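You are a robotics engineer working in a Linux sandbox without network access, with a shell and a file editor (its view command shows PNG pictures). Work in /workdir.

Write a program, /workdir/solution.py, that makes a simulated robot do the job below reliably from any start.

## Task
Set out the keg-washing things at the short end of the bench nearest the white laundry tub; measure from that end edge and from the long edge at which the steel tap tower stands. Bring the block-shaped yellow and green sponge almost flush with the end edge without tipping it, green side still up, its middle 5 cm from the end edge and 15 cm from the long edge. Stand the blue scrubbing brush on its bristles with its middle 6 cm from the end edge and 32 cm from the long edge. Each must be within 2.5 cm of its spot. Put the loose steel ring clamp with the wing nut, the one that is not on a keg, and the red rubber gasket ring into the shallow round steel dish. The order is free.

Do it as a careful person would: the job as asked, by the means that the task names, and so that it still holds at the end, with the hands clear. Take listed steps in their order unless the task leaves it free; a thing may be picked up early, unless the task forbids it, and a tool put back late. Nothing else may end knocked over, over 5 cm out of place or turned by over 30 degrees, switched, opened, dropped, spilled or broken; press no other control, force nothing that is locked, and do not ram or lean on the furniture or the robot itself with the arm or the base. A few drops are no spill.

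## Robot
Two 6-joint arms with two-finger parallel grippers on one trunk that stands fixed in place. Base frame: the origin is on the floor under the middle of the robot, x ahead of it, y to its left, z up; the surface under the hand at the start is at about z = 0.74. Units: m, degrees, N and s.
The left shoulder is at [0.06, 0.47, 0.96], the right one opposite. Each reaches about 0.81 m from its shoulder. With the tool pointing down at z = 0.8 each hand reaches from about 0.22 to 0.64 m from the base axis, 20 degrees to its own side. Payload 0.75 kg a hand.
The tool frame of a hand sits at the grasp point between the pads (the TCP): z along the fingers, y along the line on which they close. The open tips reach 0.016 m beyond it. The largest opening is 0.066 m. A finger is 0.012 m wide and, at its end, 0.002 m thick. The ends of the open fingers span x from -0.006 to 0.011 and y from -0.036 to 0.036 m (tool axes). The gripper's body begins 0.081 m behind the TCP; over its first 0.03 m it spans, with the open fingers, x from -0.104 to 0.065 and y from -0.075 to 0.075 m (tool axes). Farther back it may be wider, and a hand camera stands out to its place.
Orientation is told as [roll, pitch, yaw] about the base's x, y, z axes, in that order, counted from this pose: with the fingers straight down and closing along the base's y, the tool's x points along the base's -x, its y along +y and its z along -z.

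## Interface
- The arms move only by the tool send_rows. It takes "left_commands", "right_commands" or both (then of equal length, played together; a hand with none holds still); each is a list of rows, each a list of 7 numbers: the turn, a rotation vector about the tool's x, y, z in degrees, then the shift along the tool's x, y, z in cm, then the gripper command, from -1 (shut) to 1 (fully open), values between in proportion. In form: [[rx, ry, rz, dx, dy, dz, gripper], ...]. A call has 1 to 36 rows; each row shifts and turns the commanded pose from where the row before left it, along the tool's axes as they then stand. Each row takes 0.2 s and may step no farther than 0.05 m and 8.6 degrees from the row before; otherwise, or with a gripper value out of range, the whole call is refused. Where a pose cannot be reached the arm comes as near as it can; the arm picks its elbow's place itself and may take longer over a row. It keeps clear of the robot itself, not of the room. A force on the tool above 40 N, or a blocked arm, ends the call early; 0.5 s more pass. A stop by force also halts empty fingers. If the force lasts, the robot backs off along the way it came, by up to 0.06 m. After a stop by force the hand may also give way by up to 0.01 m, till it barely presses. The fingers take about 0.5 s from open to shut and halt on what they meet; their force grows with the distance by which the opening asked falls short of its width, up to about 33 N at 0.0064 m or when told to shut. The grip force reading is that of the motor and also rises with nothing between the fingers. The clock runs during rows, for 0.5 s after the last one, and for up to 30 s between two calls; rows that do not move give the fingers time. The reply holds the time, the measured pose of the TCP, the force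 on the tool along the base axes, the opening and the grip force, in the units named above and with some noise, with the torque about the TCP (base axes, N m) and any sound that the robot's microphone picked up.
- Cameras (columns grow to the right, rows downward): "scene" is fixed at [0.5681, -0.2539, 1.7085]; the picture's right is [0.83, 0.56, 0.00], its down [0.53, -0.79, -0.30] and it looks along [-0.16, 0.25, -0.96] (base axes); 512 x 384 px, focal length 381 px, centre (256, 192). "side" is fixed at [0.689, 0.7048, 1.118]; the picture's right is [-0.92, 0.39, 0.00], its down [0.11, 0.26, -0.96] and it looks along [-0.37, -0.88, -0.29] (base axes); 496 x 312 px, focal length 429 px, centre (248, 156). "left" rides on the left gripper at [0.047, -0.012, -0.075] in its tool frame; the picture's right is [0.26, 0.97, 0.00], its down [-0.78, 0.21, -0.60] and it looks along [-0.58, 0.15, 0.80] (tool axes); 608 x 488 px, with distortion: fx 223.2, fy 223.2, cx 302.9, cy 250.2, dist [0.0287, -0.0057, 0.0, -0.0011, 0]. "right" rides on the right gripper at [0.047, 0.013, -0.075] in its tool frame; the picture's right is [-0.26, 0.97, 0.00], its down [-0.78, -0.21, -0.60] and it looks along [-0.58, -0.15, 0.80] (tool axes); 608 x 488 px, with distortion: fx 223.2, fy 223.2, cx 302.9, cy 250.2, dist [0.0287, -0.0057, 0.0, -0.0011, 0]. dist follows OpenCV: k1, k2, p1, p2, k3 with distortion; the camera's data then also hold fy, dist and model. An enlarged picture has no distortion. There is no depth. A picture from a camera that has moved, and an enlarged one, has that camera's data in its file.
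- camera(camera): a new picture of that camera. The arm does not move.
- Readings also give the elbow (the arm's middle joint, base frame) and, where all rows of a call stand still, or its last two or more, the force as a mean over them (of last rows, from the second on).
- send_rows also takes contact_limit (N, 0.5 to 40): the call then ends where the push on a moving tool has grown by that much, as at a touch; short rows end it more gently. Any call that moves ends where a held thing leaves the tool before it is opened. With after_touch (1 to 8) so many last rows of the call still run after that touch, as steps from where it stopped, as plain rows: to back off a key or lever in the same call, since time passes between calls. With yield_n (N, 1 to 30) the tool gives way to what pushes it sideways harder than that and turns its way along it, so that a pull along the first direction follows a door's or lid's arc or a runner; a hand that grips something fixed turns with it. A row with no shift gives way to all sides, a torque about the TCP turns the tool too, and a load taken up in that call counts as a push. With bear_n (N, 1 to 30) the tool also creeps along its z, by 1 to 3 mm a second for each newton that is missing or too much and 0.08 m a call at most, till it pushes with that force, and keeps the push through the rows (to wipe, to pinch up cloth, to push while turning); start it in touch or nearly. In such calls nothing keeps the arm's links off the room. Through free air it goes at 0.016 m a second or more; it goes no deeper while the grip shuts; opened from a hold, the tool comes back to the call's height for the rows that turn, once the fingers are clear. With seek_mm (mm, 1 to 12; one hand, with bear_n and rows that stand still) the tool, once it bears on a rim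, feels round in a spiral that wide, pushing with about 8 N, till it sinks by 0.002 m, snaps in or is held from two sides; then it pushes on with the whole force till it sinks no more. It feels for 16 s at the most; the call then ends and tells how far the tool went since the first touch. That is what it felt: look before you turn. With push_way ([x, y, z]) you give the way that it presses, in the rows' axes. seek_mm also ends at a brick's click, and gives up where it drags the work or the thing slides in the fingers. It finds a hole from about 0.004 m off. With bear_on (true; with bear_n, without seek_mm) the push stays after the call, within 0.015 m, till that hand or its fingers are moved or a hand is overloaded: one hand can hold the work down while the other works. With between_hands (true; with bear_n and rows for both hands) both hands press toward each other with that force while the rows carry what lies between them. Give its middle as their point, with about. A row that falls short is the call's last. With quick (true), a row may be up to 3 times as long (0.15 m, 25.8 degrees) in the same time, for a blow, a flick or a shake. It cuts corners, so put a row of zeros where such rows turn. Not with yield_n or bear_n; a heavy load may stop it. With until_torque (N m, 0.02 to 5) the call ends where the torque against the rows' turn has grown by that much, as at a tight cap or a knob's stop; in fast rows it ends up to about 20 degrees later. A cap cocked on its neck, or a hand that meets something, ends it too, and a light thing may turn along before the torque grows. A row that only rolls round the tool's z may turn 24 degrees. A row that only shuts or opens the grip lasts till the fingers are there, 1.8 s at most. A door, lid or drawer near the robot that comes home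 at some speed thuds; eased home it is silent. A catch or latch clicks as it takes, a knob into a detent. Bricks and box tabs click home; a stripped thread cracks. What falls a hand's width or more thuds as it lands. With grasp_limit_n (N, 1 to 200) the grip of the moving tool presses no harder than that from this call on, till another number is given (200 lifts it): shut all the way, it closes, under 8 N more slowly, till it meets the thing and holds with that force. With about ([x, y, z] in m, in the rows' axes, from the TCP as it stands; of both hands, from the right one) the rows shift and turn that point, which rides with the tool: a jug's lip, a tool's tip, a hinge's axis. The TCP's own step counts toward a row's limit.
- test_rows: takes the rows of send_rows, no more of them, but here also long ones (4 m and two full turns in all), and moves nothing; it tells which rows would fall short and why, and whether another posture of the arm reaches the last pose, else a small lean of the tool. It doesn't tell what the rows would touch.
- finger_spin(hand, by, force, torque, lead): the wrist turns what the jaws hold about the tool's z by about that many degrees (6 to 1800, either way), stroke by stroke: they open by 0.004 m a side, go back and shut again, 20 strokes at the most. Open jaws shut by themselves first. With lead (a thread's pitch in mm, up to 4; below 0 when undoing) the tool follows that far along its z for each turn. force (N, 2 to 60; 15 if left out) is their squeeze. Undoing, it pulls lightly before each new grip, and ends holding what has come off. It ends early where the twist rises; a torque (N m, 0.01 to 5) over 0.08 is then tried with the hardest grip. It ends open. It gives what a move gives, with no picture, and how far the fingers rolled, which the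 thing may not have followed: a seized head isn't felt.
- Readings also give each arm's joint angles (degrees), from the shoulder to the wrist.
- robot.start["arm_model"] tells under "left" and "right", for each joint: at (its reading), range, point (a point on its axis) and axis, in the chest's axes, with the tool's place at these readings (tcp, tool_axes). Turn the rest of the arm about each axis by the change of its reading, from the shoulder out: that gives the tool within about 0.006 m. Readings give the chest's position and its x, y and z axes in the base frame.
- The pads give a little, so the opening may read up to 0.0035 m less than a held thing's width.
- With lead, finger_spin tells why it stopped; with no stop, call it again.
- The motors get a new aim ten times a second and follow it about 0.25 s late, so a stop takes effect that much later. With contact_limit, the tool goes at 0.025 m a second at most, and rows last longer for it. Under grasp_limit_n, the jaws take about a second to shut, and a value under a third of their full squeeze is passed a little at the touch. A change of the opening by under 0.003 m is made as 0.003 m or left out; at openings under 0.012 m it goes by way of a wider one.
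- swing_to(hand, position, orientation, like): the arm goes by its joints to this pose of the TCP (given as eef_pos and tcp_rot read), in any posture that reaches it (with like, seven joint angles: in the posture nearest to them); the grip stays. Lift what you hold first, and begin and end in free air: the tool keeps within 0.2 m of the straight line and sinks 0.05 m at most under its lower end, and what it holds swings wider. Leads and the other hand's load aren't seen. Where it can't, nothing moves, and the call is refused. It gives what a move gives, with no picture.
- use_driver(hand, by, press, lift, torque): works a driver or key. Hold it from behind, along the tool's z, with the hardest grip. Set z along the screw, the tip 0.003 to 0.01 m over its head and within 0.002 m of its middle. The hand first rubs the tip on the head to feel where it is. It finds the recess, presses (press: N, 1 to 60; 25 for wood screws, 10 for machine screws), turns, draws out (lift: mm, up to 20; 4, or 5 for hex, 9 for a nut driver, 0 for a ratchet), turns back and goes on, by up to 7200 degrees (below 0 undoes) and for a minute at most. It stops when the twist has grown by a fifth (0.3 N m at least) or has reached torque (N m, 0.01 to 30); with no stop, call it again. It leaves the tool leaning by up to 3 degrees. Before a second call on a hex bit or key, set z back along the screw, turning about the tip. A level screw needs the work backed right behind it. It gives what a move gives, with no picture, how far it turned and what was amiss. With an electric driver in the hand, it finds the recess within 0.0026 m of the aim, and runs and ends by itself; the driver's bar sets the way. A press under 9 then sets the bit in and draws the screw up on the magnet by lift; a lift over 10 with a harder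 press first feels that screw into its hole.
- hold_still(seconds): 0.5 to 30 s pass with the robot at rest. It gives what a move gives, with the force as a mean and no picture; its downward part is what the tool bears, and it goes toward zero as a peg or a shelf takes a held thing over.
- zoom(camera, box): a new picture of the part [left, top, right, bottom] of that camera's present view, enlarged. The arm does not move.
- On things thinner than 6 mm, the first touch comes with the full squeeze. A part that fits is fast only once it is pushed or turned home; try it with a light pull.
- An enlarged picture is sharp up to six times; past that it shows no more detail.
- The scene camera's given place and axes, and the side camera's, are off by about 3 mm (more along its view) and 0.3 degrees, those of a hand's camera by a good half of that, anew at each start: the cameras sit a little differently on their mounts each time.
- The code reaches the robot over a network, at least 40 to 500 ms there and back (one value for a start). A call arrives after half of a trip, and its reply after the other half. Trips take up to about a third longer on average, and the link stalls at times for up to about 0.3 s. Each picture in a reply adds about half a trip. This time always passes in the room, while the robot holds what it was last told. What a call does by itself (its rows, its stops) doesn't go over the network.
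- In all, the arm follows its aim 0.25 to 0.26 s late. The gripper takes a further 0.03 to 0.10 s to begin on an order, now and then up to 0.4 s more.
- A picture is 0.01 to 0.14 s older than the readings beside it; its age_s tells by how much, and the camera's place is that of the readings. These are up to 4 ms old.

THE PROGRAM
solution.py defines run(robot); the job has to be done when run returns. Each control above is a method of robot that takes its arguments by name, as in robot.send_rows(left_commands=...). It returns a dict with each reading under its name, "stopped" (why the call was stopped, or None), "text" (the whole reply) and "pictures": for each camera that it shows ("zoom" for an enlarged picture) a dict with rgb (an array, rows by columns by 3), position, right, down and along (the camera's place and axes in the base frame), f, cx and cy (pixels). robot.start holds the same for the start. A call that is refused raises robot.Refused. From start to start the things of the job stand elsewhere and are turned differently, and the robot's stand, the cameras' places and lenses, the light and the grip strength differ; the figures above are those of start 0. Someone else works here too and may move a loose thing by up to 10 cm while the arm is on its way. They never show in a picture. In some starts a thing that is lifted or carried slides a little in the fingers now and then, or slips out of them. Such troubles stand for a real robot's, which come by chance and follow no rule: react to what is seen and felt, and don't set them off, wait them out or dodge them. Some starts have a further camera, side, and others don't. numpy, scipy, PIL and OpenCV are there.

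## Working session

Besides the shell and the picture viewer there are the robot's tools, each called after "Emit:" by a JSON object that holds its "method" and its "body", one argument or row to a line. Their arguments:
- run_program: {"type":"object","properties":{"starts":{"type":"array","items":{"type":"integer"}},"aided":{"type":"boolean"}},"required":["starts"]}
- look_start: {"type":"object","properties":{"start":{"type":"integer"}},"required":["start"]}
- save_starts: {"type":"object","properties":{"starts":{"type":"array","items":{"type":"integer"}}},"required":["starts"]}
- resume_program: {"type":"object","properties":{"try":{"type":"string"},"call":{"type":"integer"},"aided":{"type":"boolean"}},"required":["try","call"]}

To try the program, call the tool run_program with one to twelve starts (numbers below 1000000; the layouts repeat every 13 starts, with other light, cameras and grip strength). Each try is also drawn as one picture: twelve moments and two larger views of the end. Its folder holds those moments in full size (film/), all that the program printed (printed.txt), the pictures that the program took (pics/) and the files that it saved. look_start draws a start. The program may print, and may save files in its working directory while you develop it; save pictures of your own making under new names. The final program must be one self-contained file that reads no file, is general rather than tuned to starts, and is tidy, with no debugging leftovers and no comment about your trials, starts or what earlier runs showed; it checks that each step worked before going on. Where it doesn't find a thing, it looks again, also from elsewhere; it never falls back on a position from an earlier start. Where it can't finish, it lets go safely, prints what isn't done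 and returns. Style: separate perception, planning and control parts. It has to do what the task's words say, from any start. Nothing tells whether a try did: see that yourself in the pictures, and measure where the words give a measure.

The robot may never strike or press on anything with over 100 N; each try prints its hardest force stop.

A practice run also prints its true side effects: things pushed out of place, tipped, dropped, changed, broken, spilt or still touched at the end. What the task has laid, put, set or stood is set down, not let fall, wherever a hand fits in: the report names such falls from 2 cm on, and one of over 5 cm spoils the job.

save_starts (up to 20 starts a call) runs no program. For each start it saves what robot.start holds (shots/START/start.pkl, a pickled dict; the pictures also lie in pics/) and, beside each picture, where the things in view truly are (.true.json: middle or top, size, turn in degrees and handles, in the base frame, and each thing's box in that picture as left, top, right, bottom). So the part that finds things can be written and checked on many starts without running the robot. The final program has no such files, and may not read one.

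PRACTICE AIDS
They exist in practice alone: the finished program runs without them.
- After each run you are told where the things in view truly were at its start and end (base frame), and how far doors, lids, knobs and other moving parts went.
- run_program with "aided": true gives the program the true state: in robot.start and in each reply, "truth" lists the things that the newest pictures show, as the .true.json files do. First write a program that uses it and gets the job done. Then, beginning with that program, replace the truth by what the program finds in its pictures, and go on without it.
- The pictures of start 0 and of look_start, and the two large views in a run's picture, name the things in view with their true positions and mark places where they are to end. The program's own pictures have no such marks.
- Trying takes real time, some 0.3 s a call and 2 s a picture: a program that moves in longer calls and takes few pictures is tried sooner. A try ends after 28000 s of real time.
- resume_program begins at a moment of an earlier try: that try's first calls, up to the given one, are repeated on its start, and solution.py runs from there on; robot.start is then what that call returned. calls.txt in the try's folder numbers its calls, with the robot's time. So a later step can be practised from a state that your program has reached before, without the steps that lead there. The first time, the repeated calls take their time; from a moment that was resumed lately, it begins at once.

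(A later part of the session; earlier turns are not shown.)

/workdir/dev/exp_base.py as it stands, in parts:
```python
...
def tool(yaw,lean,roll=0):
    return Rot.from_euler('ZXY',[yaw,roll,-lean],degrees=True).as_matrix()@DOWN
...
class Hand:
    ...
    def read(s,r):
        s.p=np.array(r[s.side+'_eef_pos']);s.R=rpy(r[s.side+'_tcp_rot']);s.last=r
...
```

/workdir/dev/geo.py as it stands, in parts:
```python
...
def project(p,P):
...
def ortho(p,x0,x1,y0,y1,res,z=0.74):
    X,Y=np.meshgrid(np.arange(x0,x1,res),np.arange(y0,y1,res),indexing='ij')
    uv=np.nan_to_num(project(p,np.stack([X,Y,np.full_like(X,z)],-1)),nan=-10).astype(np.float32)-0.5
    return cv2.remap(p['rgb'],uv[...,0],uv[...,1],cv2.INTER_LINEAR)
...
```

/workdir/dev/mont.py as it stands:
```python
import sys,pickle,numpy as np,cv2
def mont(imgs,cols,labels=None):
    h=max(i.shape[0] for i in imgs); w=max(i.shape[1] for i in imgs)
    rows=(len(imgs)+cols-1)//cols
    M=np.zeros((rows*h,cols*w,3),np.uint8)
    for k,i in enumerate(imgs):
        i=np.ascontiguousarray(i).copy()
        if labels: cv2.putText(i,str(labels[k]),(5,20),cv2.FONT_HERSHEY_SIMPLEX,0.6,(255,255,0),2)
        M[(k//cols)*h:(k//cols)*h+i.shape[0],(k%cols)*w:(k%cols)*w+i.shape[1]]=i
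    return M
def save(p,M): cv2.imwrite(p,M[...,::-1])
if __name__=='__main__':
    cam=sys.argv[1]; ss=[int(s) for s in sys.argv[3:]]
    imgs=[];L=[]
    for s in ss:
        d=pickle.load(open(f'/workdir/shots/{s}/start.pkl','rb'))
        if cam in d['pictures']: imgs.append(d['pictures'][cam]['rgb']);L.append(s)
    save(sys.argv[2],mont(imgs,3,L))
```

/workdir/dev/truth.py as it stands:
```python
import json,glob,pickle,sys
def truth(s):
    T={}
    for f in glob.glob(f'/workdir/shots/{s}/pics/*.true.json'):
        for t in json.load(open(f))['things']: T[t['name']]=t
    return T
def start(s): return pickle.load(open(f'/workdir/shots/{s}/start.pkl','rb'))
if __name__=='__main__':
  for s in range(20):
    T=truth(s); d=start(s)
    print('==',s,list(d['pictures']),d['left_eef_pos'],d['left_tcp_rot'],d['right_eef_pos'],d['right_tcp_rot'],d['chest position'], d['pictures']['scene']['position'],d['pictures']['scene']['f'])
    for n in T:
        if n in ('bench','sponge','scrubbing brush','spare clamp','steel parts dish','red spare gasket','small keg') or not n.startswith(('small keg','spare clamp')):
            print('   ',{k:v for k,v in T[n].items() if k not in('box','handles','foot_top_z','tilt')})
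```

View /tmp/a.png

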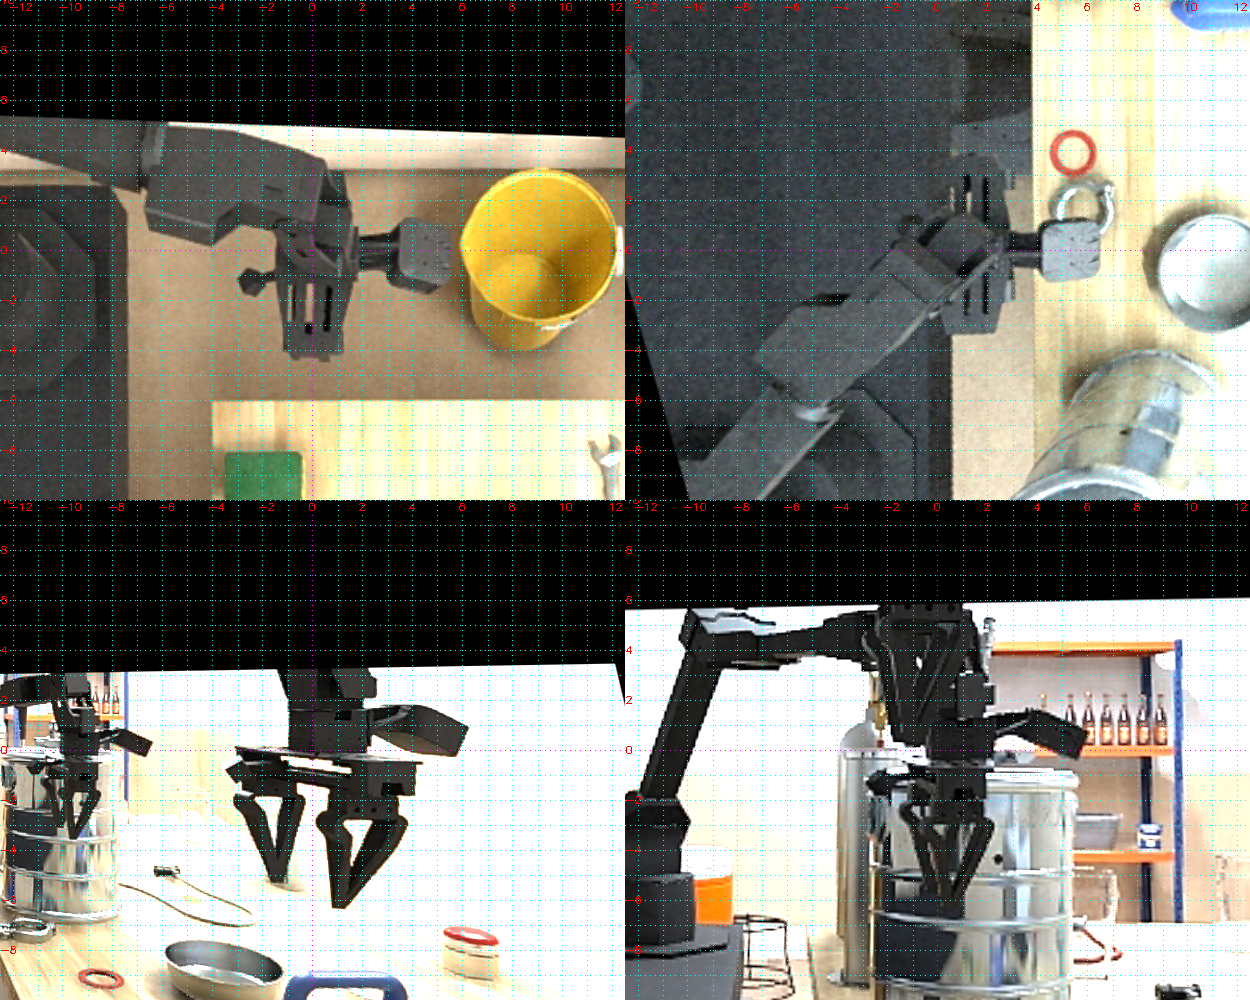

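```bash
cd /workdir; python3 -c "
import pickle,sys; sys.path.insert(0,'dev')
from mont import *; from geo import *; from truth import *
I=[];N=[]
b=(0.2,0.85,-0.6,0.5,0.003)
for s in range(20):
    p=start(s)['pictures']['scene']; o=ortho(p,*b); l=np.log(o.astype(np.float32)+4)
    rb=l[...,0]-l[...,2]; gb=l[...,1]-l[...,2]; rg=l[...,0]-l[...,1]
    w=(slice(50,170),slice(130,260)); m=[np.median(c[w]) for c in (l[...,1],rb,rg)]
    T=truth(s)
    def at(n,dx=0,dy=0):
        c=np.array(T[n]['centre'])+[dx,dy,0]; u,v=project(p,c).astype(int); q=np.log(p['rgb'][v,u].astype(float)+4); return np.array([q[1]-m[0],q[0]-q[2],q[0]-q[1]]).round(2)
    f=np.log(np.median(o[100:140,int((T['bench']['top'][1]+0.755+0.03+0.6)/.003)],0)+4)
    print(s,np.round(m,2),'sponge',at('sponge'),'brush',at('scrubbing brush'),'gasket',at('red spare gasket',0.026),'dish',at('steel parts dish'),'floor',np.round([f[1]-m[0],f[0]-f[2],f[0]-f[1]],2))
    v=np.stack([128+(rb-m[1])*300,128+(gb-(m[1]-m[2]))*400,128+(rg-m[2])*600],-1)
    I.append(np.clip(v,0,255).astype(np.uint8));N.append(s)
save('/tmp/a.png',mont(I,4,N))"
```

```text
0 [5.22 0.34 0.08] sponge [-0.56 -0.17 -0.59] brush [-0.31 -0.64 -0.24] gasket [-0.22  0.47  0.27] dish [-0.06  0.05 -0.02] floor [-0.52  0.36  0.13]
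1 [4.89 0.33 0.09] sponge [-0.61 -0.22 -0.67] brush [-0.41 -0.72 -0.26] gasket [-1.18  1.21  0.96] dish [-0.19  0.06  0.01] floor [-0.51  0.35  0.14]
2 [5.01 0.3  0.1 ] sponge [-0.48 -0.19 -0.56] brush [-0.41 -0.84 -0.33] gasket [-0.19  0.42  0.25] dish [-0.17  0.05  0.01] floor [-0.73  0.38  0.17]
3 [4.98 0.25 0.04] sponge [-0.64 -0.28 -0.65] brush [-0.15 -0.65 -0.27] gasket [-1.43  1.22  0.92] dish [-0.34  0.01 -0.04] floor [-0.69  0.28  0.08]
4 [4.96 0.23 0.04] sponge [-0.62 -0.28 -0.63] brush [-0.38 -0.88 -0.37] gasket [-0.15  0.28  0.11] dish [ 0.01 -0.09 -0.07] floor [-0.67  0.25  0.09]
5 [4.84 0.19 0.04] sponge [-0.53 -0.34 -0.65] brush [-0.78 -0.83 -0.32] gasket [-0.82  0.76  0.61] dish [ 0.08 -0.12 -0.08] floor [-0.86  0.33  0.12]
6 [4.97 0.42 0.13] sponge [-0.56 -0.06 -0.51] brush [-0.47 -0.61 -0.21] gasket [-1.16  1.29  0.95] dish [-0.22  0.13  0.03] floor [-0.54  0.44  0.16]
7 [4.9  0.33 0.09] sponge [-0.44 -0.17 -0.56] brush [-0.07 -0.61 -0.2 ] gasket [-0.84  0.91  0.72] dish [-0.19  0.07  0.  ] floor [-0.49  0.34  0.14]
8 [4.81 0.37 0.12] sponge [-0.7  -0.11 -0.61] brush [-0.16 -0.54 -0.19] gasket [-0.61  0.83  0.54] dish [-0.21  0.09  0.03] floor [-0.64  0.41  0.17]
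9 [4.9  0.36 0.08] sponge [-0.55 -0.14 -0.54] brush [-0.4  -0.81 -0.34] gasket [-0.99  1.06  0.67] dish [-0.09  0.03 -0.02] floor [-0.62  0.36  0.12]
10 [4.91 0.26 0.07] sponge [-0.66 -0.2  -0.53] brush [-0.39 -0.85 -0.32] gasket [-0.83  0.87  0.68] dish [-0.2  -0.01 -0.03] floor [-0.75  0.32  0.13]
11 [4.83 0.22 0.02] sponge [-0.59 -0.32 -0.71] brush [-0.29 -0.83 -0.35] gasket [-1.24  1.03  0.85] dish [-0.07 -0.09 -0.09] floor [-0.64  0.24  0.06]
12 [4.82 0.28 0.06] sponge [-0.68 -0.28 -0.71] brush [-0.16 -0.66 -0.27] gasket [-0.73  0.85  0.65] dish [ 0.01 -0.02 -0.05] floor [-0.59  0.31  0.1 ]
13 [5.03 0.39 0.12] sponge [-0.67 -0.11 -0.57] brush [-0.3  -0.63 -0.23] gasket [-0.95  1.02  0.77] dish [-0.07  0.09  0.01] floor [-0.56  0.41  0.16]
14 [4.98 0.31 0.09] sponge [-0.45 -0.01 -0.01] brush [-0.76 -0.7  -0.27] gasket [-0.45  0.56  0.39] dish [ 0.19 -0.01 -0.02] floor [-0.98  0.48  0.18]
15 [4.99 0.32 0.08] sponge [-0.54 -0.18 -0.63] brush [ 0.03 -0.46 -0.17] gasket [-0.82  0.92  0.73] dish [-0.07  0.03 -0.02] floor [-0.57  0.35  0.12]
16 [5.09 0.31 0.09] sponge [-0.68 -0.16 -0.58] brush [-0.41 -0.71 -0.28] gasket [-1.14  1.05  0.76] dish [-0.12  0.01 -0.02] floor [-0.77  0.37  0.14]
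17 [4.94 0.25 0.04] sponge [-0.62 -0.27 -0.68] brush [-0.34 -0.87 -0.37] gasket [-1.11  0.98  0.82] dish [-0.24 -0.04 -0.07] floor [-0.49  0.23  0.07]
18 [5.07 0.3  0.1 ] sponge [-0.46 -0.19 -0.56] brush [-0.27 -0.76 -0.3 ] gasket [-0.79  0.88  0.63] dish [-0.09  0.03  0.  ] floor [-0.66  0.36  0.16]
19 [5.08 0.21 0.04] sponge [-0.7  -0.3  -0.69] brush [-0.21 -0.69 -0.27] gasket [-0.69  0.64  0.55] dish [-0.1  -0.11 -0.07] floor [-0.75  0.25  0.09]
```

View /tmp/a.png

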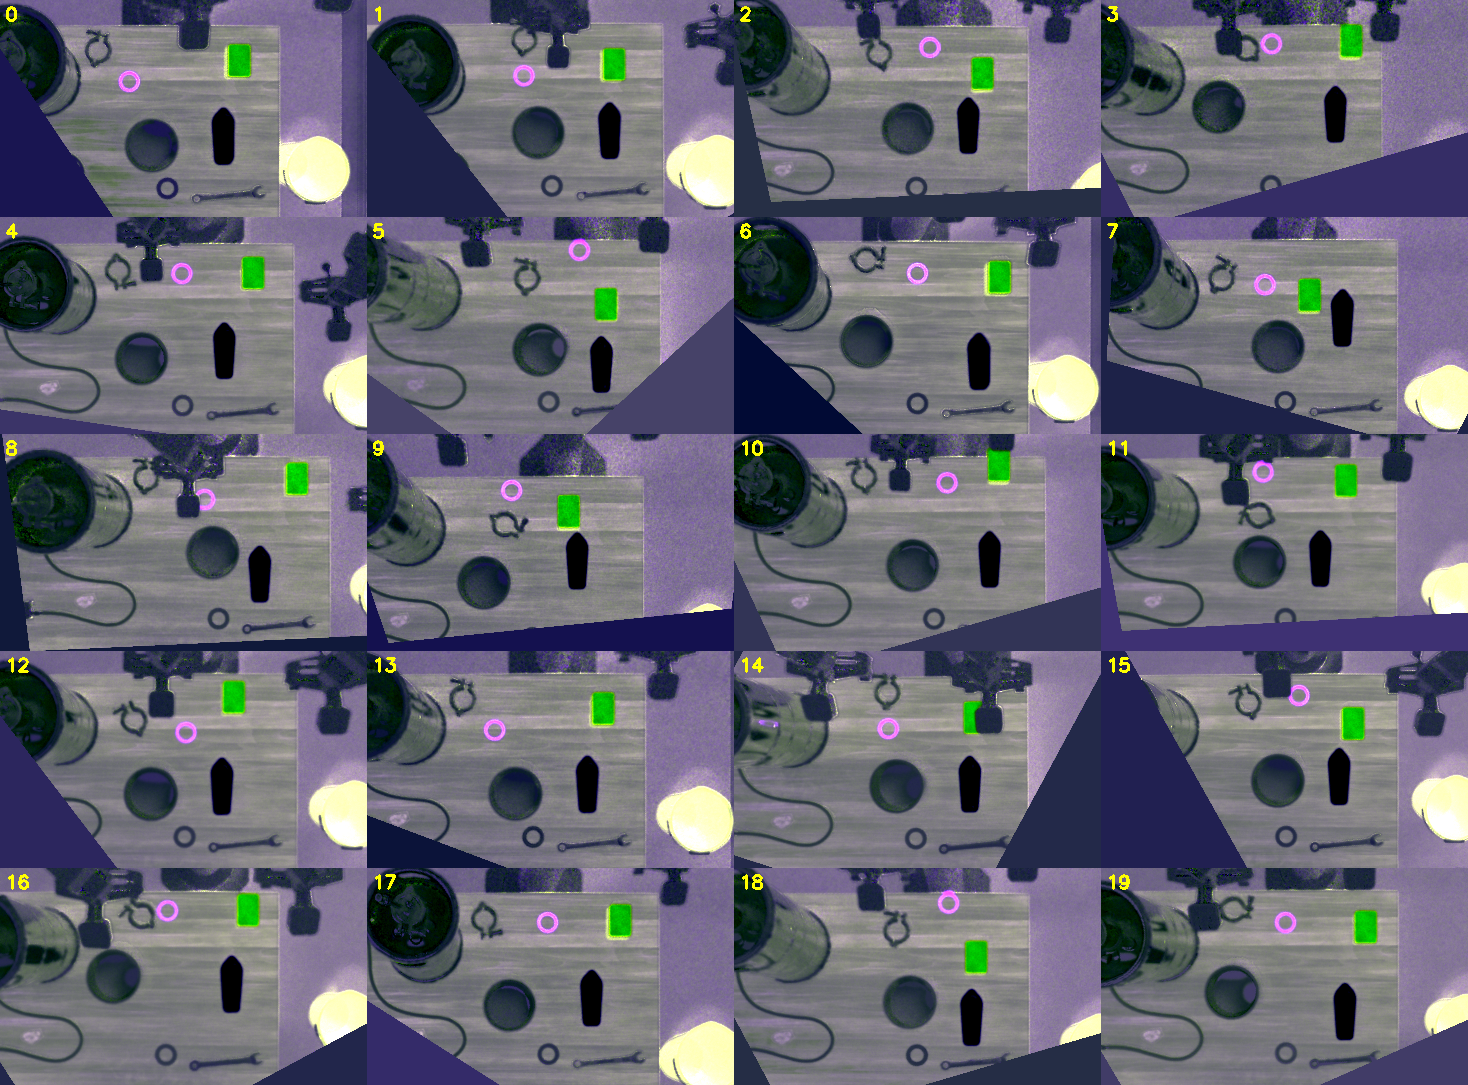

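Emit:
{"method": "save_starts", "body": {
  "starts": [20,21,22,23,24,25,26,27,28,29,30,31,32,33,34,35,36,37,38,39]
}}

```text
shots/20: start.pkl, pics/000_scene.true.json, pics/000_right.true.json, pics/000_left.true.json, pics/000_side.true.json
shots/21: start.pkl, pics/000_scene.true.json, pics/000_right.true.json, pics/000_left.true.json, pics/000_side.true.json
shots/22: start.pkl, pics/000_scene.true.json, pics/000_right.true.json, pics/000_left.true.json, pics/000_side.true.json
shots/23: start.pkl, pics/000_scene.true.json, pics/000_right.true.json, pics/000_left.true.json, pics/000_side.true.json
shots/24: start.pkl, pics/000_scene.true.json, pics/000_right.true.json, pics/000_left.true.json, pics/000_side.true.json
shots/25: start.pkl, pics/000_scene.true.json, pics/000_right.true.json, pics/000_left.true.json, pics/000_side.true.json
shots/26: start.pkl, pics/000_scene.true.json, pics/000_right.true.json, pics/000_left.true.json, pics/000_side.true.json
shots/27: start.pkl, pics/000_scene.true.json, pics/000_right.true.json, pics/000_left.true.json, pics/000_side.true.json
shots/28: start.pkl, pics/000_scene.true.json, pics/000_right.true.json, pics/000_left.true.json, pics/000_side.true.json
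shots/29: start.pkl, pics/000_scene.true.json, pics/000_right.true.json, pics/000_left.true.json, pics/000_side.true.json
shots/30: start.pkl, pics/000_scene.true.json, pics/000_right.true.json, pics/000_left.true.json, pics/000_side.true.json
shots/31: start.pkl, pics/000_scene.true.json, pics/000_right.true.json, pics/000_left.true.json, pics/000_side.true.json
shots/32: start.pkl, pics/000_scene.true.json, pics/000_right.true.json, pics/000_left.true.json, pics/000_side.true.json
shots/33: start.pkl, pics/000_scene.true.json, pics/000_right.true.json, pics/000_left.true.json, pics/000_side.true.json
shots/34: start.pkl, pics/000_scene.true.json, pics/000_right.true.json, pics/000_left.true.json, pics/000_side.true.json
shots/35: start.pkl, pics/000_scene.true.json, pics/000_right.true.json, pics/000_left.true.json, pics/000_side.true.json
shots/36: start.pkl, pics/000_scene.true.json, pics/000_right.true.json, pics/000_left.true.json, pics/000_side.true.json
shots/37: start.pkl, pics/000_scene.true.json, pics/000_right.true.json, pics/000_left.true.json, pics/000_side.true.json
shots/38: start.pkl, pics/000_scene.true.json, pics/000_right.true.json, pics/000_left.true.json, pics/000_side.true.json
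shots/39: start.pkl, pics/000_scene.true.json, pics/000_right.true.json, pics/000_left.true.json, pics/000_side.true.json
```

```bash
cd /workdir; mkdir -p src; cat > src/0_head.py <<'E'
"""Set out the keg-washing things at the laundry-tub end of the bench.

The robot stands at the long edge that carries the tap tower and has the tub end to its left, so
all measures are taken from the bench corner between these two edges.

Perception finds the corner and the things by fitting their shapes to the pictures. Planning picks
hand poses and ways that are in reach and clear. Control moves the hands and checks every step.
Lengths are in metres and angles in degrees; heights named "z" in a shape count from the bench top.
"""
from dataclasses import dataclass, field, replace
from itertools import product

import cv2
import numpy as np
from scipy.ndimage import map_coordinates
from scipy.optimize import least_squares
from scipy.spatial.transform import Rotation

BENCH_Z = 0.74
SPOTS = {"sponge": (0.15, 0.05), "brush": (0.32, 0.06)}  # from the long edge, from the end edge
UP = np.array([0.0, 0.0, 1.0])
TOOL_DOWN = np.diag([-1.0, 1.0, -1.0])
FULL_OPENING = 0.066
TIP_BEYOND_TCP = 0.016


def turn2(angle):
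    c, s = np.cos(np.radians(angle)), np.sin(np.radians(angle))
    return np.array([[c, -s], [s, c]])


def heading(angle):
    return turn2(angle)[:, 0]


def bearing(vector):
    return float(np.degrees(np.arctan2(vector[1], vector[0])))


def wrap(angle, period=360.0):
    return (angle + period / 2) % period - period / 2


def above(xy, z):
    return np.array([xy[0], xy[1], BENCH_Z + z])


def from_rotvec(vector):
    return Rotation.from_rotvec(vector, degrees=True).as_matrix()


def to_rotvec(matrix):
    return Rotation.from_matrix(matrix).as_rotvec(degrees=True)


E
cat > src/1_perception.py <<'E'
# --------------------------------------------------------------------------------------------------
# Perception
# --------------------------------------------------------------------------------------------------

class Shape:
    """A solid as a stack of level slices. A part is (corners, rounding, z_low, z_high)."""

    CELL = 0.0005
    HALF = 0.2

    def __init__(self, parts, hole=0.0, spacing=0.004):
        low, high = min(p[2] for p in parts), max(p[3] for p in parts)
        self.levels = np.linspace(low, high, int(np.ceil((high - low) / spacing)) + 1)
        self.reach = max(np.linalg.norm(p[0], axis=1).max() + p[1] for p in parts)
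        axis = np.arange(-self.HALF, self.HALF, self.CELL, dtype=np.float32)
        points = np.stack(np.meshgrid(axis, axis, indexing="ij"), -1)
        fields = [self._polygon(points, np.array(p[0], np.float32)) - p[1] for p in parts]
        bore = hole - np.linalg.norm(points, axis=-1) if hole else -1.0
        self.slices = [np.maximum(bore, np.min([f for f, p in zip(fields, parts)
                                                if p[2] - 1e-6 <= z <= p[3] + 1e-6], axis=0))
                       for z in self.levels]
        self.plan = np.min(self.slices, axis=0)

    @staticmethod
    def _polygon(points, corners):
        """Signed distance to a point, a line or a convex, anticlockwise polygon."""
        nearest, inside = np.inf, len(corners) > 2
        for a, b in zip(corners, np.roll(corners, -1, axis=0)):
            edge, offset = b - a, points - a
            share = np.clip(offset @ edge / max(edge @ edge, 1e-12), 0, 1)
            nearest = np.minimum(nearest, np.linalg.norm(offset - share[..., None] * edge, axis=-1))
            inside = inside & (edge[0] * offset[..., 1] > edge[1] * offset[..., 0])
        return np.where(inside, -nearest, nearest)

    def _read(self, image, local):
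        index = np.moveaxis((local + self.HALF) / self.CELL, -1, 0)
        return map_coordinates(image, index, order=1, mode="nearest")

    def plan_distance(self, points, xy, yaw):
        """Distance of points from the outline as seen from straight above."""
        return self._read(self.plan, (points - xy) @ turn2(yaw))

    def ray_distance(self, origin, rays, xy, yaw):
        """By how much each ray misses the solid (below 0: hits it), measured level."""
        slope = rays[..., :2] / np.minimum(rays[..., 2:], -0.02) @ turn2(yaw)
        foot = (origin[:2] - xy) @ turn2(yaw)
        return np.min([self._read(image, foot + slope * (BENCH_Z + z - origin[2]))
                       for z, image in zip(self.levels, self.slices)], axis=0)


@dataclass
class Kind:
    shape: Shape
    colour: str
    level: float      # the height at which its outline is sharpest
    period: float     # the turn after which it looks the same (0 for round things)


def known_kinds():
    centre = [(0.0, 0.0)]
    sponge = [([(-0.04, -0.0245), (0.04, -0.0245), (0.04, 0.0245), (-0.04, 0.0245)], 0.008, 0.025, 0.032)]
    brush = [([(-0.073, 0), (-0.055, -0.016), (-0.036, -0.0232), (0.0735, -0.015), (0.0735, 0.015),
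               (-0.036, 0.0232), (-0.055, 0.016)], 0.008, 0.027, 0.038),
             ([(-0.054, -0.004), (-0.054, 0.004)], 0.009, 0.038, 0.052),
             ([(-0.049, -0.004), (-0.049, 0.004)], 0.009, 0.052, 0.066),
             ([(0.064, -0.004), (0.064, 0.004)], 0.009, 0.038, 0.068),
             ([(-0.042, 0), (0.058, 0)], 0.010, 0.066, 0.082),
             ([(-0.042, 0), (0.059, 0)], 0.013, 0.070, 0.078),
             ([(-0.035, 0), (0.050, 0)], 0.004, 0.080, 0.084)]
    clamp = [(centre, 0.0385, 0.004, 0.016),
             ([(-0.047, 0), (-0.036, -0.005)], 0.007, 0.004, 0.016),
             ([(0.034, -0.0125), (0.052, -0.0125)], 0.0045, 0.004, 0.016),
             ([(0.034, 0.0125), (0.052, 0.0125)], 0.0045, 0.004, 0.016),
             ([(0.046, -0.01), (0.046, 0.03)], 0.004, 0.008, 0.012),
             ([(0.046, 0.025), (0.053, 0.045), (0.039, 0.045)], 0.004, 0.008, 0.012)]
    return {"sponge": Kind(Shape(sponge), "green", 0.031, 180.0),
            "brush": Kind(Shape(brush), "blue", 0.04, 360.0),
            "clamp": Kind(Shape(clamp, hole=0.027), "steel", 0.012, 360.0),
            "gasket": Kind(Shape([(centre, 0.0315, 0.001, 0.004)], hole=0.021), "red", 0.003, 0.0),
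            "dish": Kind(Shape([(centre, 0.076, 0.038, 0.04)]), "filled", 0.04, 0.0)}


@dataclass
class Thing:
    xy: np.ndarray
    yaw: float = 0.0
    match: float = 1.0    # the share of its outline that the picture bears out
    doubt: float = 0.0    # how far off the place may be, beyond the fixed camera's own error


@dataclass
class Corner:
    """The bench corner; yaw is the way across the bench, along the end edge."""
    xy: np.ndarray
    yaw: float

    def place(self, from_long, from_end):
        return self.xy + turn2(self.yaw) @ (from_long, -from_end)

    def measure(self, xy):
        return (xy - self.xy) @ turn2(self.yaw) * (1, -1)


class Grid:
    """A level raster: rows run along the base's x, columns along its y."""

    def __init__(self, low, high, cell):
        self.cell = cell
        axes = [np.arange(a, b, cell) for a, b in zip(low, high)]
        self.xy = np.stack(np.meshgrid(*axes, indexing="ij"), -1)

    @classmethod
    def around(cls, xy, half, cell):
        half = cell * round(half / cell)
        return cls(np.subtract(xy, half), np.add(xy, half + cell / 2), cell)

    def at(self, z):
        return np.dstack([self.xy, np.full(self.xy.shape[:2], BENCH_Z + z)])


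class View:
    """One picture: its camera model, and its pixels sorted by colour against that of the wood."""

    def __init__(self, picture, wood=None):
        self.rgb = np.asarray(picture["rgb"])
        self.origin = np.array(picture["position"], float)
        self.axes = np.array([picture["right"], picture["down"], picture["along"]], float)
        fy = picture.get("fy") or picture["f"]
        self.lens = np.array([[picture["f"], 0, picture["cx"] - 0.5], [0, fy, picture["cy"] - 0.5], [0, 0, 1]])
        dist = picture.get("dist")
        self.dist = np.zeros(5) if dist is None else np.array(dist, float)
        self.seen = np.ones(self.rgb.shape[:2], np.uint8)
        logs = np.log(cv2.GaussianBlur(self.rgb.astype(np.float32), (0, 0), 0.7) + 4)
        self.light = logs[..., 1]
        self.warmth = logs[..., 0] - logs[..., 2]
        self.redness = logs[..., 0] - logs[..., 1]
        self.wood = wood or self._wood_colour()

    def _wood_colour(self):
        likely = (self.warmth > 0.12) & (self.warmth < 0.7) & (np.abs(self.redness - 0.1) < 0.16)
        if likely.sum() < 200:
            return 4.9, 0.3, 0.08
        uv = np.argwhere(likely)[::23, ::-1]
        rays = self.rays(uv)
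        reach = (BENCH_Z - self.origin[2]) / np.minimum(rays[:, 2], -0.01)
        xy = self.origin[:2] + rays[:, :2] * reach[:, None]
        near = (np.abs(xy - (0.55, -0.05)) < 0.25).all(axis=1)
        u, v = (uv[near] if near.sum() > 50 else uv).T
        return tuple(float(np.median(c[v, u])) for c in (self.light, self.warmth, self.redness))

    def shift(self, pivot, turn, offset):
        """Correct the camera's pose by a turn about a pivot and an offset."""
        self.origin = pivot + turn @ (self.origin - pivot) + offset
        self.axes = self.axes @ turn.T

    def hide_fingers(self, tcp, tool, opening):
        outline = [(0.007, 0.005, 0.019), (0.037, 0.03, -0.042), (0.037, 0.035, -0.06)]
        for side in (-1, 1):
            corners = np.array([(sx * half, side * (opening / 2 + y), z) for half, thick, z in outline
                                for sx in (-1, 1) for y in (-0.002, thick)])
            share = np.linspace(0, 1, 9)[:, None, None, None]
            cloud = (share * corners[:, None] + (1 - share) * corners).reshape(-1, 3)
            uv = self.pixels(tcp + cloud @ tool.T)
            uv = uv[uv[:, 0] > -1e4]
            cv2.fillConvexPoly(self.seen, cv2.convexHull(uv.astype(np.int32)), 0)

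    def pixels(self, points):
        x, y, z = np.moveaxis((points - self.origin) @ self.axes.T, -1, 0)
        x, y = x / np.maximum(z, 1e-6), y / np.maximum(z, 1e-6)
        r2 = np.minimum(x * x + y * y, 4.0)
        k1, k2, p1, p2, k3 = self.dist
        gain = 1 + r2 * (k1 + r2 * (k2 + r2 * k3))
        u = x * gain + 2 * p1 * x * y + p2 * (r2 + 2 * x * x)
        v = y * gain + 2 * p2 * x * y + p1 * (r2 + 2 * y * y)
        uv = np.stack([u, v], -1) * self.lens.diagonal()[:2] + self.lens[:2, 2]
        return np.where((x * x + y * y < 25)[..., None], uv, -1e5)

    def rays(self, uv):
        flat = cv2.undistortPoints(np.array(uv, np.float64).reshape(-1, 1, 2), self.lens, self.dist)[:, 0]
        rays = np.column_stack([flat, np.ones(len(flat))]) @ self.axes
        return rays / np.linalg.norm(rays, axis=1, keepdims=True)

    def sample(self, image, points):
        uv = self.pixels(points).astype(np.float32)
        return cv2.remap(image.astype(np.float32), uv[..., 0], uv[..., 1], cv2.INTER_LINEAR)

    def mask(self, colour):
        light, warmth, redness = (c - w for c, w in zip((self.light, self.warmth, self.redness), self.wood))
        lit = self.light > 2.9
        green = (redness < -0.33) & (warmth - redness > -0.2) & lit
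        blue = (warmth < -0.55) & (warmth - redness < -0.38) & lit
        red = (redness > 0.3) & (warmth - redness < 0.3) & lit
        grey = warmth < -min(0.15, 0.6 * self.wood[1])
        masks = {"green": green, "blue": blue, "red": red, "steel": grey & ~green & ~blue,
                 "filled": (grey | red) & ~green & ~blue,
                 "wood": ~grey & (np.abs(redness) < 0.15) & (warmth < 0.35) & (light > -0.4)}
        return masks[colour] & (self.seen > 0)

    def evidence(self, colour, points):
        """+1 where a point has the colour, -1 where it has another and 0 where it is not seen."""
        return self.sample(2.0 * self.mask(colour) - self.seen, points)

    def outline(self, colour):
        """Pixels on the colour's border, except where fingers or the picture's edge make it."""
        mask = cv2.medianBlur(self.mask(colour).astype(np.uint8), 3)
        free = cv2.erode(self.seen, np.ones((7, 7), np.uint8), borderValue=0) > 0
        across = np.argwhere((mask[:, 1:] != mask[:, :-1]) & free[:, 1:]) + (0, 0.5)
        down = np.argwhere((mask[1:] != mask[:-1]) & free[1:]) + (0.5, 0)
        return np.vstack([across, down])[:, ::-1]


def correlate(image, distance, band):
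    """Score a shape, given by its distance field, at every cell: colour inside, none just outside."""
    inside, outside = distance < 0, (distance > 0) & (distance < band)
    kernel = inside / max(inside.sum(), 1) - outside / max(outside.sum(), 1)
    return cv2.filter2D(image, -1, kernel.astype(np.float32) / 2, borderType=cv2.BORDER_CONSTANT)


def peak(grid, scores):
    index = np.unravel_index(np.argmax(scores), scores.shape)
    return float(scores[index]), grid.xy[index].copy()


def agreement(view, kind, xy, yaw):
    """How well the picture's colours bear out the thing at this place, from -1 to 1."""
    points = Grid.around(xy, kind.shape.reach + 0.08, 0.002).at(kind.level)
    distance = kind.shape.ray_distance(view.origin, points - view.origin, xy, yaw)
    evidence = view.evidence(kind.colour, points)
    shares = []
    for part in (distance < -0.001, (distance > 0.002) & (distance < 0.01)):
        shares.append(evidence[part].sum() / max(np.abs(evidence[part]).sum(), 0.3 * part.sum(), 1))
    return float(shares[0] - shares[1]) / 2


def border_rays(view, kind, xy, yaw, band):
    uv = view.outline(kind.colour)
    if not len(uv):
        return np.zeros((0, 3))
    rays = view.rays(uv)
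    rays = rays[np.abs(kind.shape.ray_distance(view.origin, rays, xy, yaw)) < band]
    return rays[::len(rays) // 400 + 1]


def fit_thing(view, kind, xy, yaw):
    """Slide and turn the shape until its outline lies on the colour's border."""
    guess = np.array([*xy, yaw / 1000])
    for band, scale in ((0.015, 0.003), (0.005, 0.0012)):
        rays = border_rays(view, kind, guess[:2], guess[2] * 1000, band)
        if len(rays) < 20:
            break
        start = guess
        guess = start + least_squares(
            lambda d: np.append(kind.shape.ray_distance(view.origin, rays, start[:2] + d[:2],
                                                        (start[2] + d[2]) * 1000), 0.1 * d),
            np.full(3, 1e-4), loss="cauchy", f_scale=scale, x_scale=0.01, diff_step=None, max_nfev=25).x
    xy, yaw = guess[:2], float(wrap(guess[2] * 1000, kind.period)) if kind.period else 0.0
    return Thing(xy, yaw, agreement(view, kind, xy, yaw))


def find_thing(view, kind, grid, allowed=True, tries=2):
    """The best place for the shape anywhere on the grid."""
    evidence = view.evidence(kind.colour, grid.at(kind.level))
    patch = Grid.around((0, 0), kind.shape.reach + 0.012, grid.cell).xy
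    found = []
    for yaw in np.arange(0, kind.period or 1, 15.0):
        scores = correlate(evidence, kind.shape.plan_distance(patch, 0.0, yaw), 0.01)
        found.append((*peak(grid, np.where(allowed, scores, -1)), yaw))
    found.sort(key=lambda f: -f[0])
    picks = []
    for _, xy, yaw in found:
        if len(picks) < tries and all(abs(wrap(yaw - y)) > 40 or np.linalg.norm(xy - p) > 0.02 for p, y in picks):
            picks.append((xy, yaw))
    return max((fit_thing(view, kind, xy, yaw) for xy, yaw in picks), key=lambda t: t.match)


def find_corner(view):
    """The two straight edges at which the lit wood ends toward the robot and toward the tub."""
    grid = Grid((0.1, -0.5), (0.95, 0.7), 0.002)
    points = grid.at(0)
    wood = cv2.morphologyEx((view.evidence("wood", points) > 0).astype(np.uint8), cv2.MORPH_OPEN,
                            np.ones((7, 7), np.uint8))
    count, labels = cv2.connectedComponents(wood)
    middle = (np.abs(grid.xy - (0.5, -0.05)) < 0.2).all(axis=-1)
    if count < 2:
        return None
    top = labels == 1 + np.argmax(np.bincount(labels[middle], minlength=count)[1:])
    top = cv2.dilate(top.astype(np.uint8), np.ones((21, 21), np.uint8)) > 0
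    light, seen = view.sample(view.light, points), view.sample(view.seen, points) > 0.99
    steps = []
    for axis, inward in ((0, 1), (1, -1)):
        step = np.roll(light, -inward, axis) - np.roll(light, inward, axis)
        valid = top & np.roll(seen, 2, axis) & np.roll(seen, -2, axis) & (step > 0.08)
        valid &= np.roll(light, -4 * inward, axis) > view.wood[0] - 0.55
        steps.append((grid.xy[valid], np.minimum(step[valid], 0.35)))
    best = None
    bins = np.arange(-1, 1.2, 0.001)
    for yaw in np.arange(-20, 20.01, 0.25):
        lines = []
        for axis, (xy, weight) in enumerate(steps):
            votes = np.histogram(xy @ turn2(yaw)[:, axis], bins, weights=weight)[0]
            votes = np.convolve(votes, [1, 2, 3, 4, 3, 2, 1], "same") / 8
            lines.append((votes.max(), bins[votes.argmax()] + 0.0005))
        strength, offsets = np.transpose(lines)
        if best is None or strength.sum() > best[0].sum():
            best = strength, Corner(turn2(yaw) @ offsets, float(yaw))
    return best[1] if best[0].min() > 10 else None


KEG_RADIUS = 0.118
KEG_HEIGHT = 0.316


def find_keg(view, corner):
    """The keg's axis, from the steel hoop at its foot and, where it shows, the one at its top."""
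    grid = Grid((0.0, -1.0), (1.0, 0.2), 0.004)
    patch = Grid.around((0, 0), KEG_RADIUS + 0.03, grid.cell).xy
    radius = np.linalg.norm(patch, axis=-1) - KEG_RADIUS
    hoop, beyond = (radius > -0.008) & (radius < 0), (radius > 0.004) & (radius < 0.016)
    kernel = (hoop / hoop.sum() - beyond / beyond.sum()).astype(np.float32) / 2
    scores = sum(cv2.filter2D(view.evidence("steel", grid.at(z)), -1, kernel, borderType=cv2.BORDER_CONSTANT)
                 for z in (0.01, KEG_HEIGHT - 0.004) if BENCH_Z + z < view.origin[2] - 0.2)
    on_bench = (corner.measure(grid.xy) > KEG_RADIUS).all(axis=-1)
    score, xy = peak(grid, np.where(on_bench, scores, -1))
    return Thing(xy, match=score)


E
cat > dev/t_scene.py <<'E'
import sys,time,glob; sys.path.insert(0,'/workdir/dev')
from truth import *
exec(open('/workdir/src/0_head.py').read()+open('/workdir/src/1_perception.py').read())
t=time.time(); K=known_kinds(); print(time.time()-t)
N={'sponge':'sponge','brush':'scrubbing brush','clamp':'spare clamp','gasket':'red spare gasket','dish':'steel parts dish'}
for s in range(40):
    T=truth(s); T0=truth(s%13); t=time.time()
    v=View(start(s)['pictures']['scene']); c=find_corner(v)
    tc=np.array(T['bench']['top'][:2])+(-0.28,0.755)
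    e=c.xy-tc; k=find_keg(v,c)
    out=f"{s:2d} c{(1000*e).round().astype(int)} {c.yaw:5.2f} keg{(1000*(k.xy-tc-(0.16,-0.71)-e)).round().astype(int)} {k.match:.2f}"
    g=Grid((0.2,-0.55),(0.85,0.5),0.002); al=(c.measure(g.xy)>-0.01).all(-1)&(np.linalg.norm(g.xy-k.xy,axis=-1)>0.14)
    for n,kind in K.items():
        th=find_thing(v,kind,g,al); tr=T.get(N[n],T0.get(N[n])); p=np.array(tr['centre'][:2])
        if n=='clamp': p=p+turn2(tr['yaw'])@(0,0.016)
        dy=wrap(th.yaw-tr.get('yaw',0)-(180 if n=='brush' else 0)) if kind.period else 0
        out+=f" |{n[:2]} {(1000*(th.xy-p-e)).round().astype(int)} {dy:.0f} {th.match:.2f}"
    print(out,f'{time.time()-t:.1f}s')
E
python3 dev/t_scene.py
```

```text
0.8629887104034424
 0 c[ 6 -4]  0.00 keg[ 0 -2] 0.66 |sp [-2  9] -0 0.92 |br [1 6] 0 1.00 |cl [2 3] -0 0.86 |ga [0 5] 0 1.00 |di [1 4] 0 1.00 0.9s
 1 c[-1 -5]  0.25 keg[7 1] 0.62 |sp [-3 10] -1 0.90 |br [0 7] 0 1.00 |cl [5 4] -3 0.64 |ga [1 6] 0 1.00 |di [1 8] 0 1.00 0.9s
 2 c[ 10 -10]  0.00 keg[-8  2] 0.50 |sp [-5  8] -2 0.93 |br [-2  7] -0 0.99 |cl [-1  6] -2 0.70 |ga [-2  8] 0 0.99 |di [-3  8] 0 1.00 0.9s
 3 c[ 3 -3]  0.50 keg[-1  9] 0.56 |sp [-3  9] -5 0.91 |br [-2  9] 0 0.99 |cl [ 4 13] -7 0.61 |ga [ 2 10] 0 0.98 |di [ 0 13] 0 1.00 0.9s
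 4 c[ 10 -10]  0.00 keg[-4  2] 0.72 |sp [1 8] 1 0.94 |br [-2  7] 0 1.00 |cl [-2  6] 0 0.92 |ga [-1  7] 0 0.99 |di [-1  7] 0 0.97 0.9s
 5 c[  0 -12]  0.00 keg[-2  0] 0.62 |sp [-4  8] 0 0.93 |br [-4  7] 0 0.99 |cl [3 5] 2 0.93 |ga [-1  6] 0 0.99 |di [-2  4] 0 0.80 1.0s
 6 c[ 4 -8]  0.00 keg[-2  0] 0.66 |sp [-4 12] -1 0.87 |br [-1  7] -0 0.99 |cl [-2  4] -1 0.86 |ga [-1  8] 0 1.00 |di [-2  7] 0 1.00 0.9s
 7 c[-2 -4]  0.00 keg[-4  0] 0.52 |sp [-3  7] -1 0.95 |br [-1  6] 0 1.00 |cl [0 3] 2 0.86 |ga [-1  6] 0 1.00 |di [0 7] 0 1.00 1.0s
 8 c[-2 -2]  0.00 keg[0 2] 0.68 |sp [-5  6] -5 0.89 |br [-2  6] 1 0.99 |cl [4 5] 1 0.70 |ga [0 6] 0 0.73 |di [-1  7] 0 1.00 1.0s
 9 c[  8 -14]  0.00 keg[-4  4] 0.54 |sp [-5  9] -1 0.92 |br [-3  8] 0 1.00 |cl [-3  6] 0 0.90 |ga [-1  8] 0 0.99 |di [-2 10] 0 1.00 0.9s
10 c[-1 -9]  0.25 keg[-1 -1] 0.69 |sp [-5  6] -1 0.90 |br [-2  7] 0 1.00 |cl [3 3] 2 0.81 |ga [-1  6] 0 1.00 |di [-1  8] 0 1.00 0.9s
11 c[ 2 -6]  0.00 keg[0 6] 0.59 |sp [-5  5] -1 0.91 |br [-4  7] 0 1.00 |cl [ 1 11] 1 0.85 |ga [-2  9] 0 0.97 |di [-4 11] 0 0.98 0.9s
12 c[-2 -2]  0.00 keg[ 0 -2] 0.68 |sp [3 8] -0 0.92 |br [1 5] -0 1.00 |cl [5 3] 1 0.89 |ga [1 5] 0 0.99 |di [-1  4] 0 0.87 0.9s
13 c[-2 -8]  0.00 keg[ 0 -2] 0.68 |sp [2 7] 6 0.90 |br [1 6] 0 1.00 |cl [4 1] 0 0.86 |ga [1 4] 0 1.00 |di [3 6] 0 0.97 0.9s
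14 c[  8 -12]  0.00 keg[-6  0] 0.39 |sp [0 9] 1 0.51 |br [-4  8] 0 0.99 |cl [2 3] -1 0.77 |ga [-2  7] 0 1.00 |di [-3  5] 0 0.85 0.9s
15 c[ 0 -2]  0.00 keg[-2 -2] 0.36 |sp [0 8] -0 0.94 |br [-2  6] -0 0.99 |cl [3 5] 0 0.86 |ga [-1  6] 0 0.90 |di [0 6] 0 1.00 0.9s
16 c[ 2 -8]  0.00 keg[ 0 -2] 0.52 |sp [-3  9] -5 0.90 |br [0 7] -0 0.99 |cl [2 7] 0 0.77 |ga [0 7] 0 0.97 |di [2 5] 0 0.83 0.9s
17 c[  6 -16]  0.00 keg[-8  8] 0.66 |sp [1 5] 0 0.88 |br [-4  7] 0 1.00 |cl [-4  8] 1 0.90 |ga [-3  8] 0 0.99 |di [-4 10] 0 1.00 0.9s
18 c[ 6 -8]  0.00 keg[-4  0] 0.53 |sp [-5  8] -3 0.91 |br [-2  7] -0 1.00 |cl [1 5] 1 0.81 |ga [-2  8] 0 0.95 |di [-2  8] 0 1.00 0.9s
19 c[-2 -2]  0.00 keg[ 0 -2] 0.58 |sp [-4  9] -0 0.94 |br [-1  7] -0 1.00 |cl [-1  2] 1 0.80 |ga [-1  6] 0 1.00 |di [-2 11] 0 0.75 0.9s
20 c[  2 -10]  0.00 keg[-8  2] 0.43 |sp [-5  9] -0 0.93 |br [-2  7] -0 1.00 |cl [-2  5] 4 0.83 |ga [-3  8] 0 1.00 |di [-3  8] 0 1.00 0.9s
21 c[ 0 -4]  0.00 keg[-2  4] 0.68 |sp [1 8] 7 0.89 |br [-2  7] 0 1.00 |cl [2 6] 2 0.75 |ga [-1  8] 0 0.77 |di [-2  9] 0 1.00 0.9s
22 c[ 0 -6]  0.00 keg[-4  0] 0.59 |sp [0 7] 1 0.97 |br [-3  8] -0 1.00 |cl [-3  5] 0 0.93 |ga [-2  8] 0 1.00 |di [-3  4] 0 0.78 0.9s
23 c[  2 -14]  0.00 keg[0 4] 0.64 |sp [ 1 11] 0 0.92 |br [-5  8] 0 0.99 |cl [1 8] 2 0.82 |ga [-2  9] 0 1.00 |di [-4 10] 0 1.00 0.9s
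24 c[ 0 -4]  0.00 keg[-2  0] 0.58 |sp [-5  5] 1 0.90 |br [0 6] 0 1.00 |cl [2 8] 0 0.88 |ga [-1  6] 0 1.00 |di [0 6] 0 0.99 0.9s
25 c[ 4 -6]  0.00 keg[-6  2] 0.64 |sp [-5  5] -1 0.89 |br [-2  6] 0 0.99 |cl [2 6] 1 0.81 |ga [-2  8] 0 0.99 |di [-3  8] 0 1.00 0.9s
26 c[10 -6]  0.00 keg[-4  4] 0.56 |sp [-6  7] 0 0.90 |br [-5  8] 0 1.00 |cl [0 8] -0 0.80 |ga [-4 10] 0 1.00 |di [-5 10] 0 1.00 0.9sTraceback (most recent call last):
  File "/workdir/dev/t_scene.py", line 9, in <module>
    tc=np.array(T['bench']['top'][:2])+(-0.28,0.755)
                ~^^^^^^^^^
KeyError: 'bench'
```

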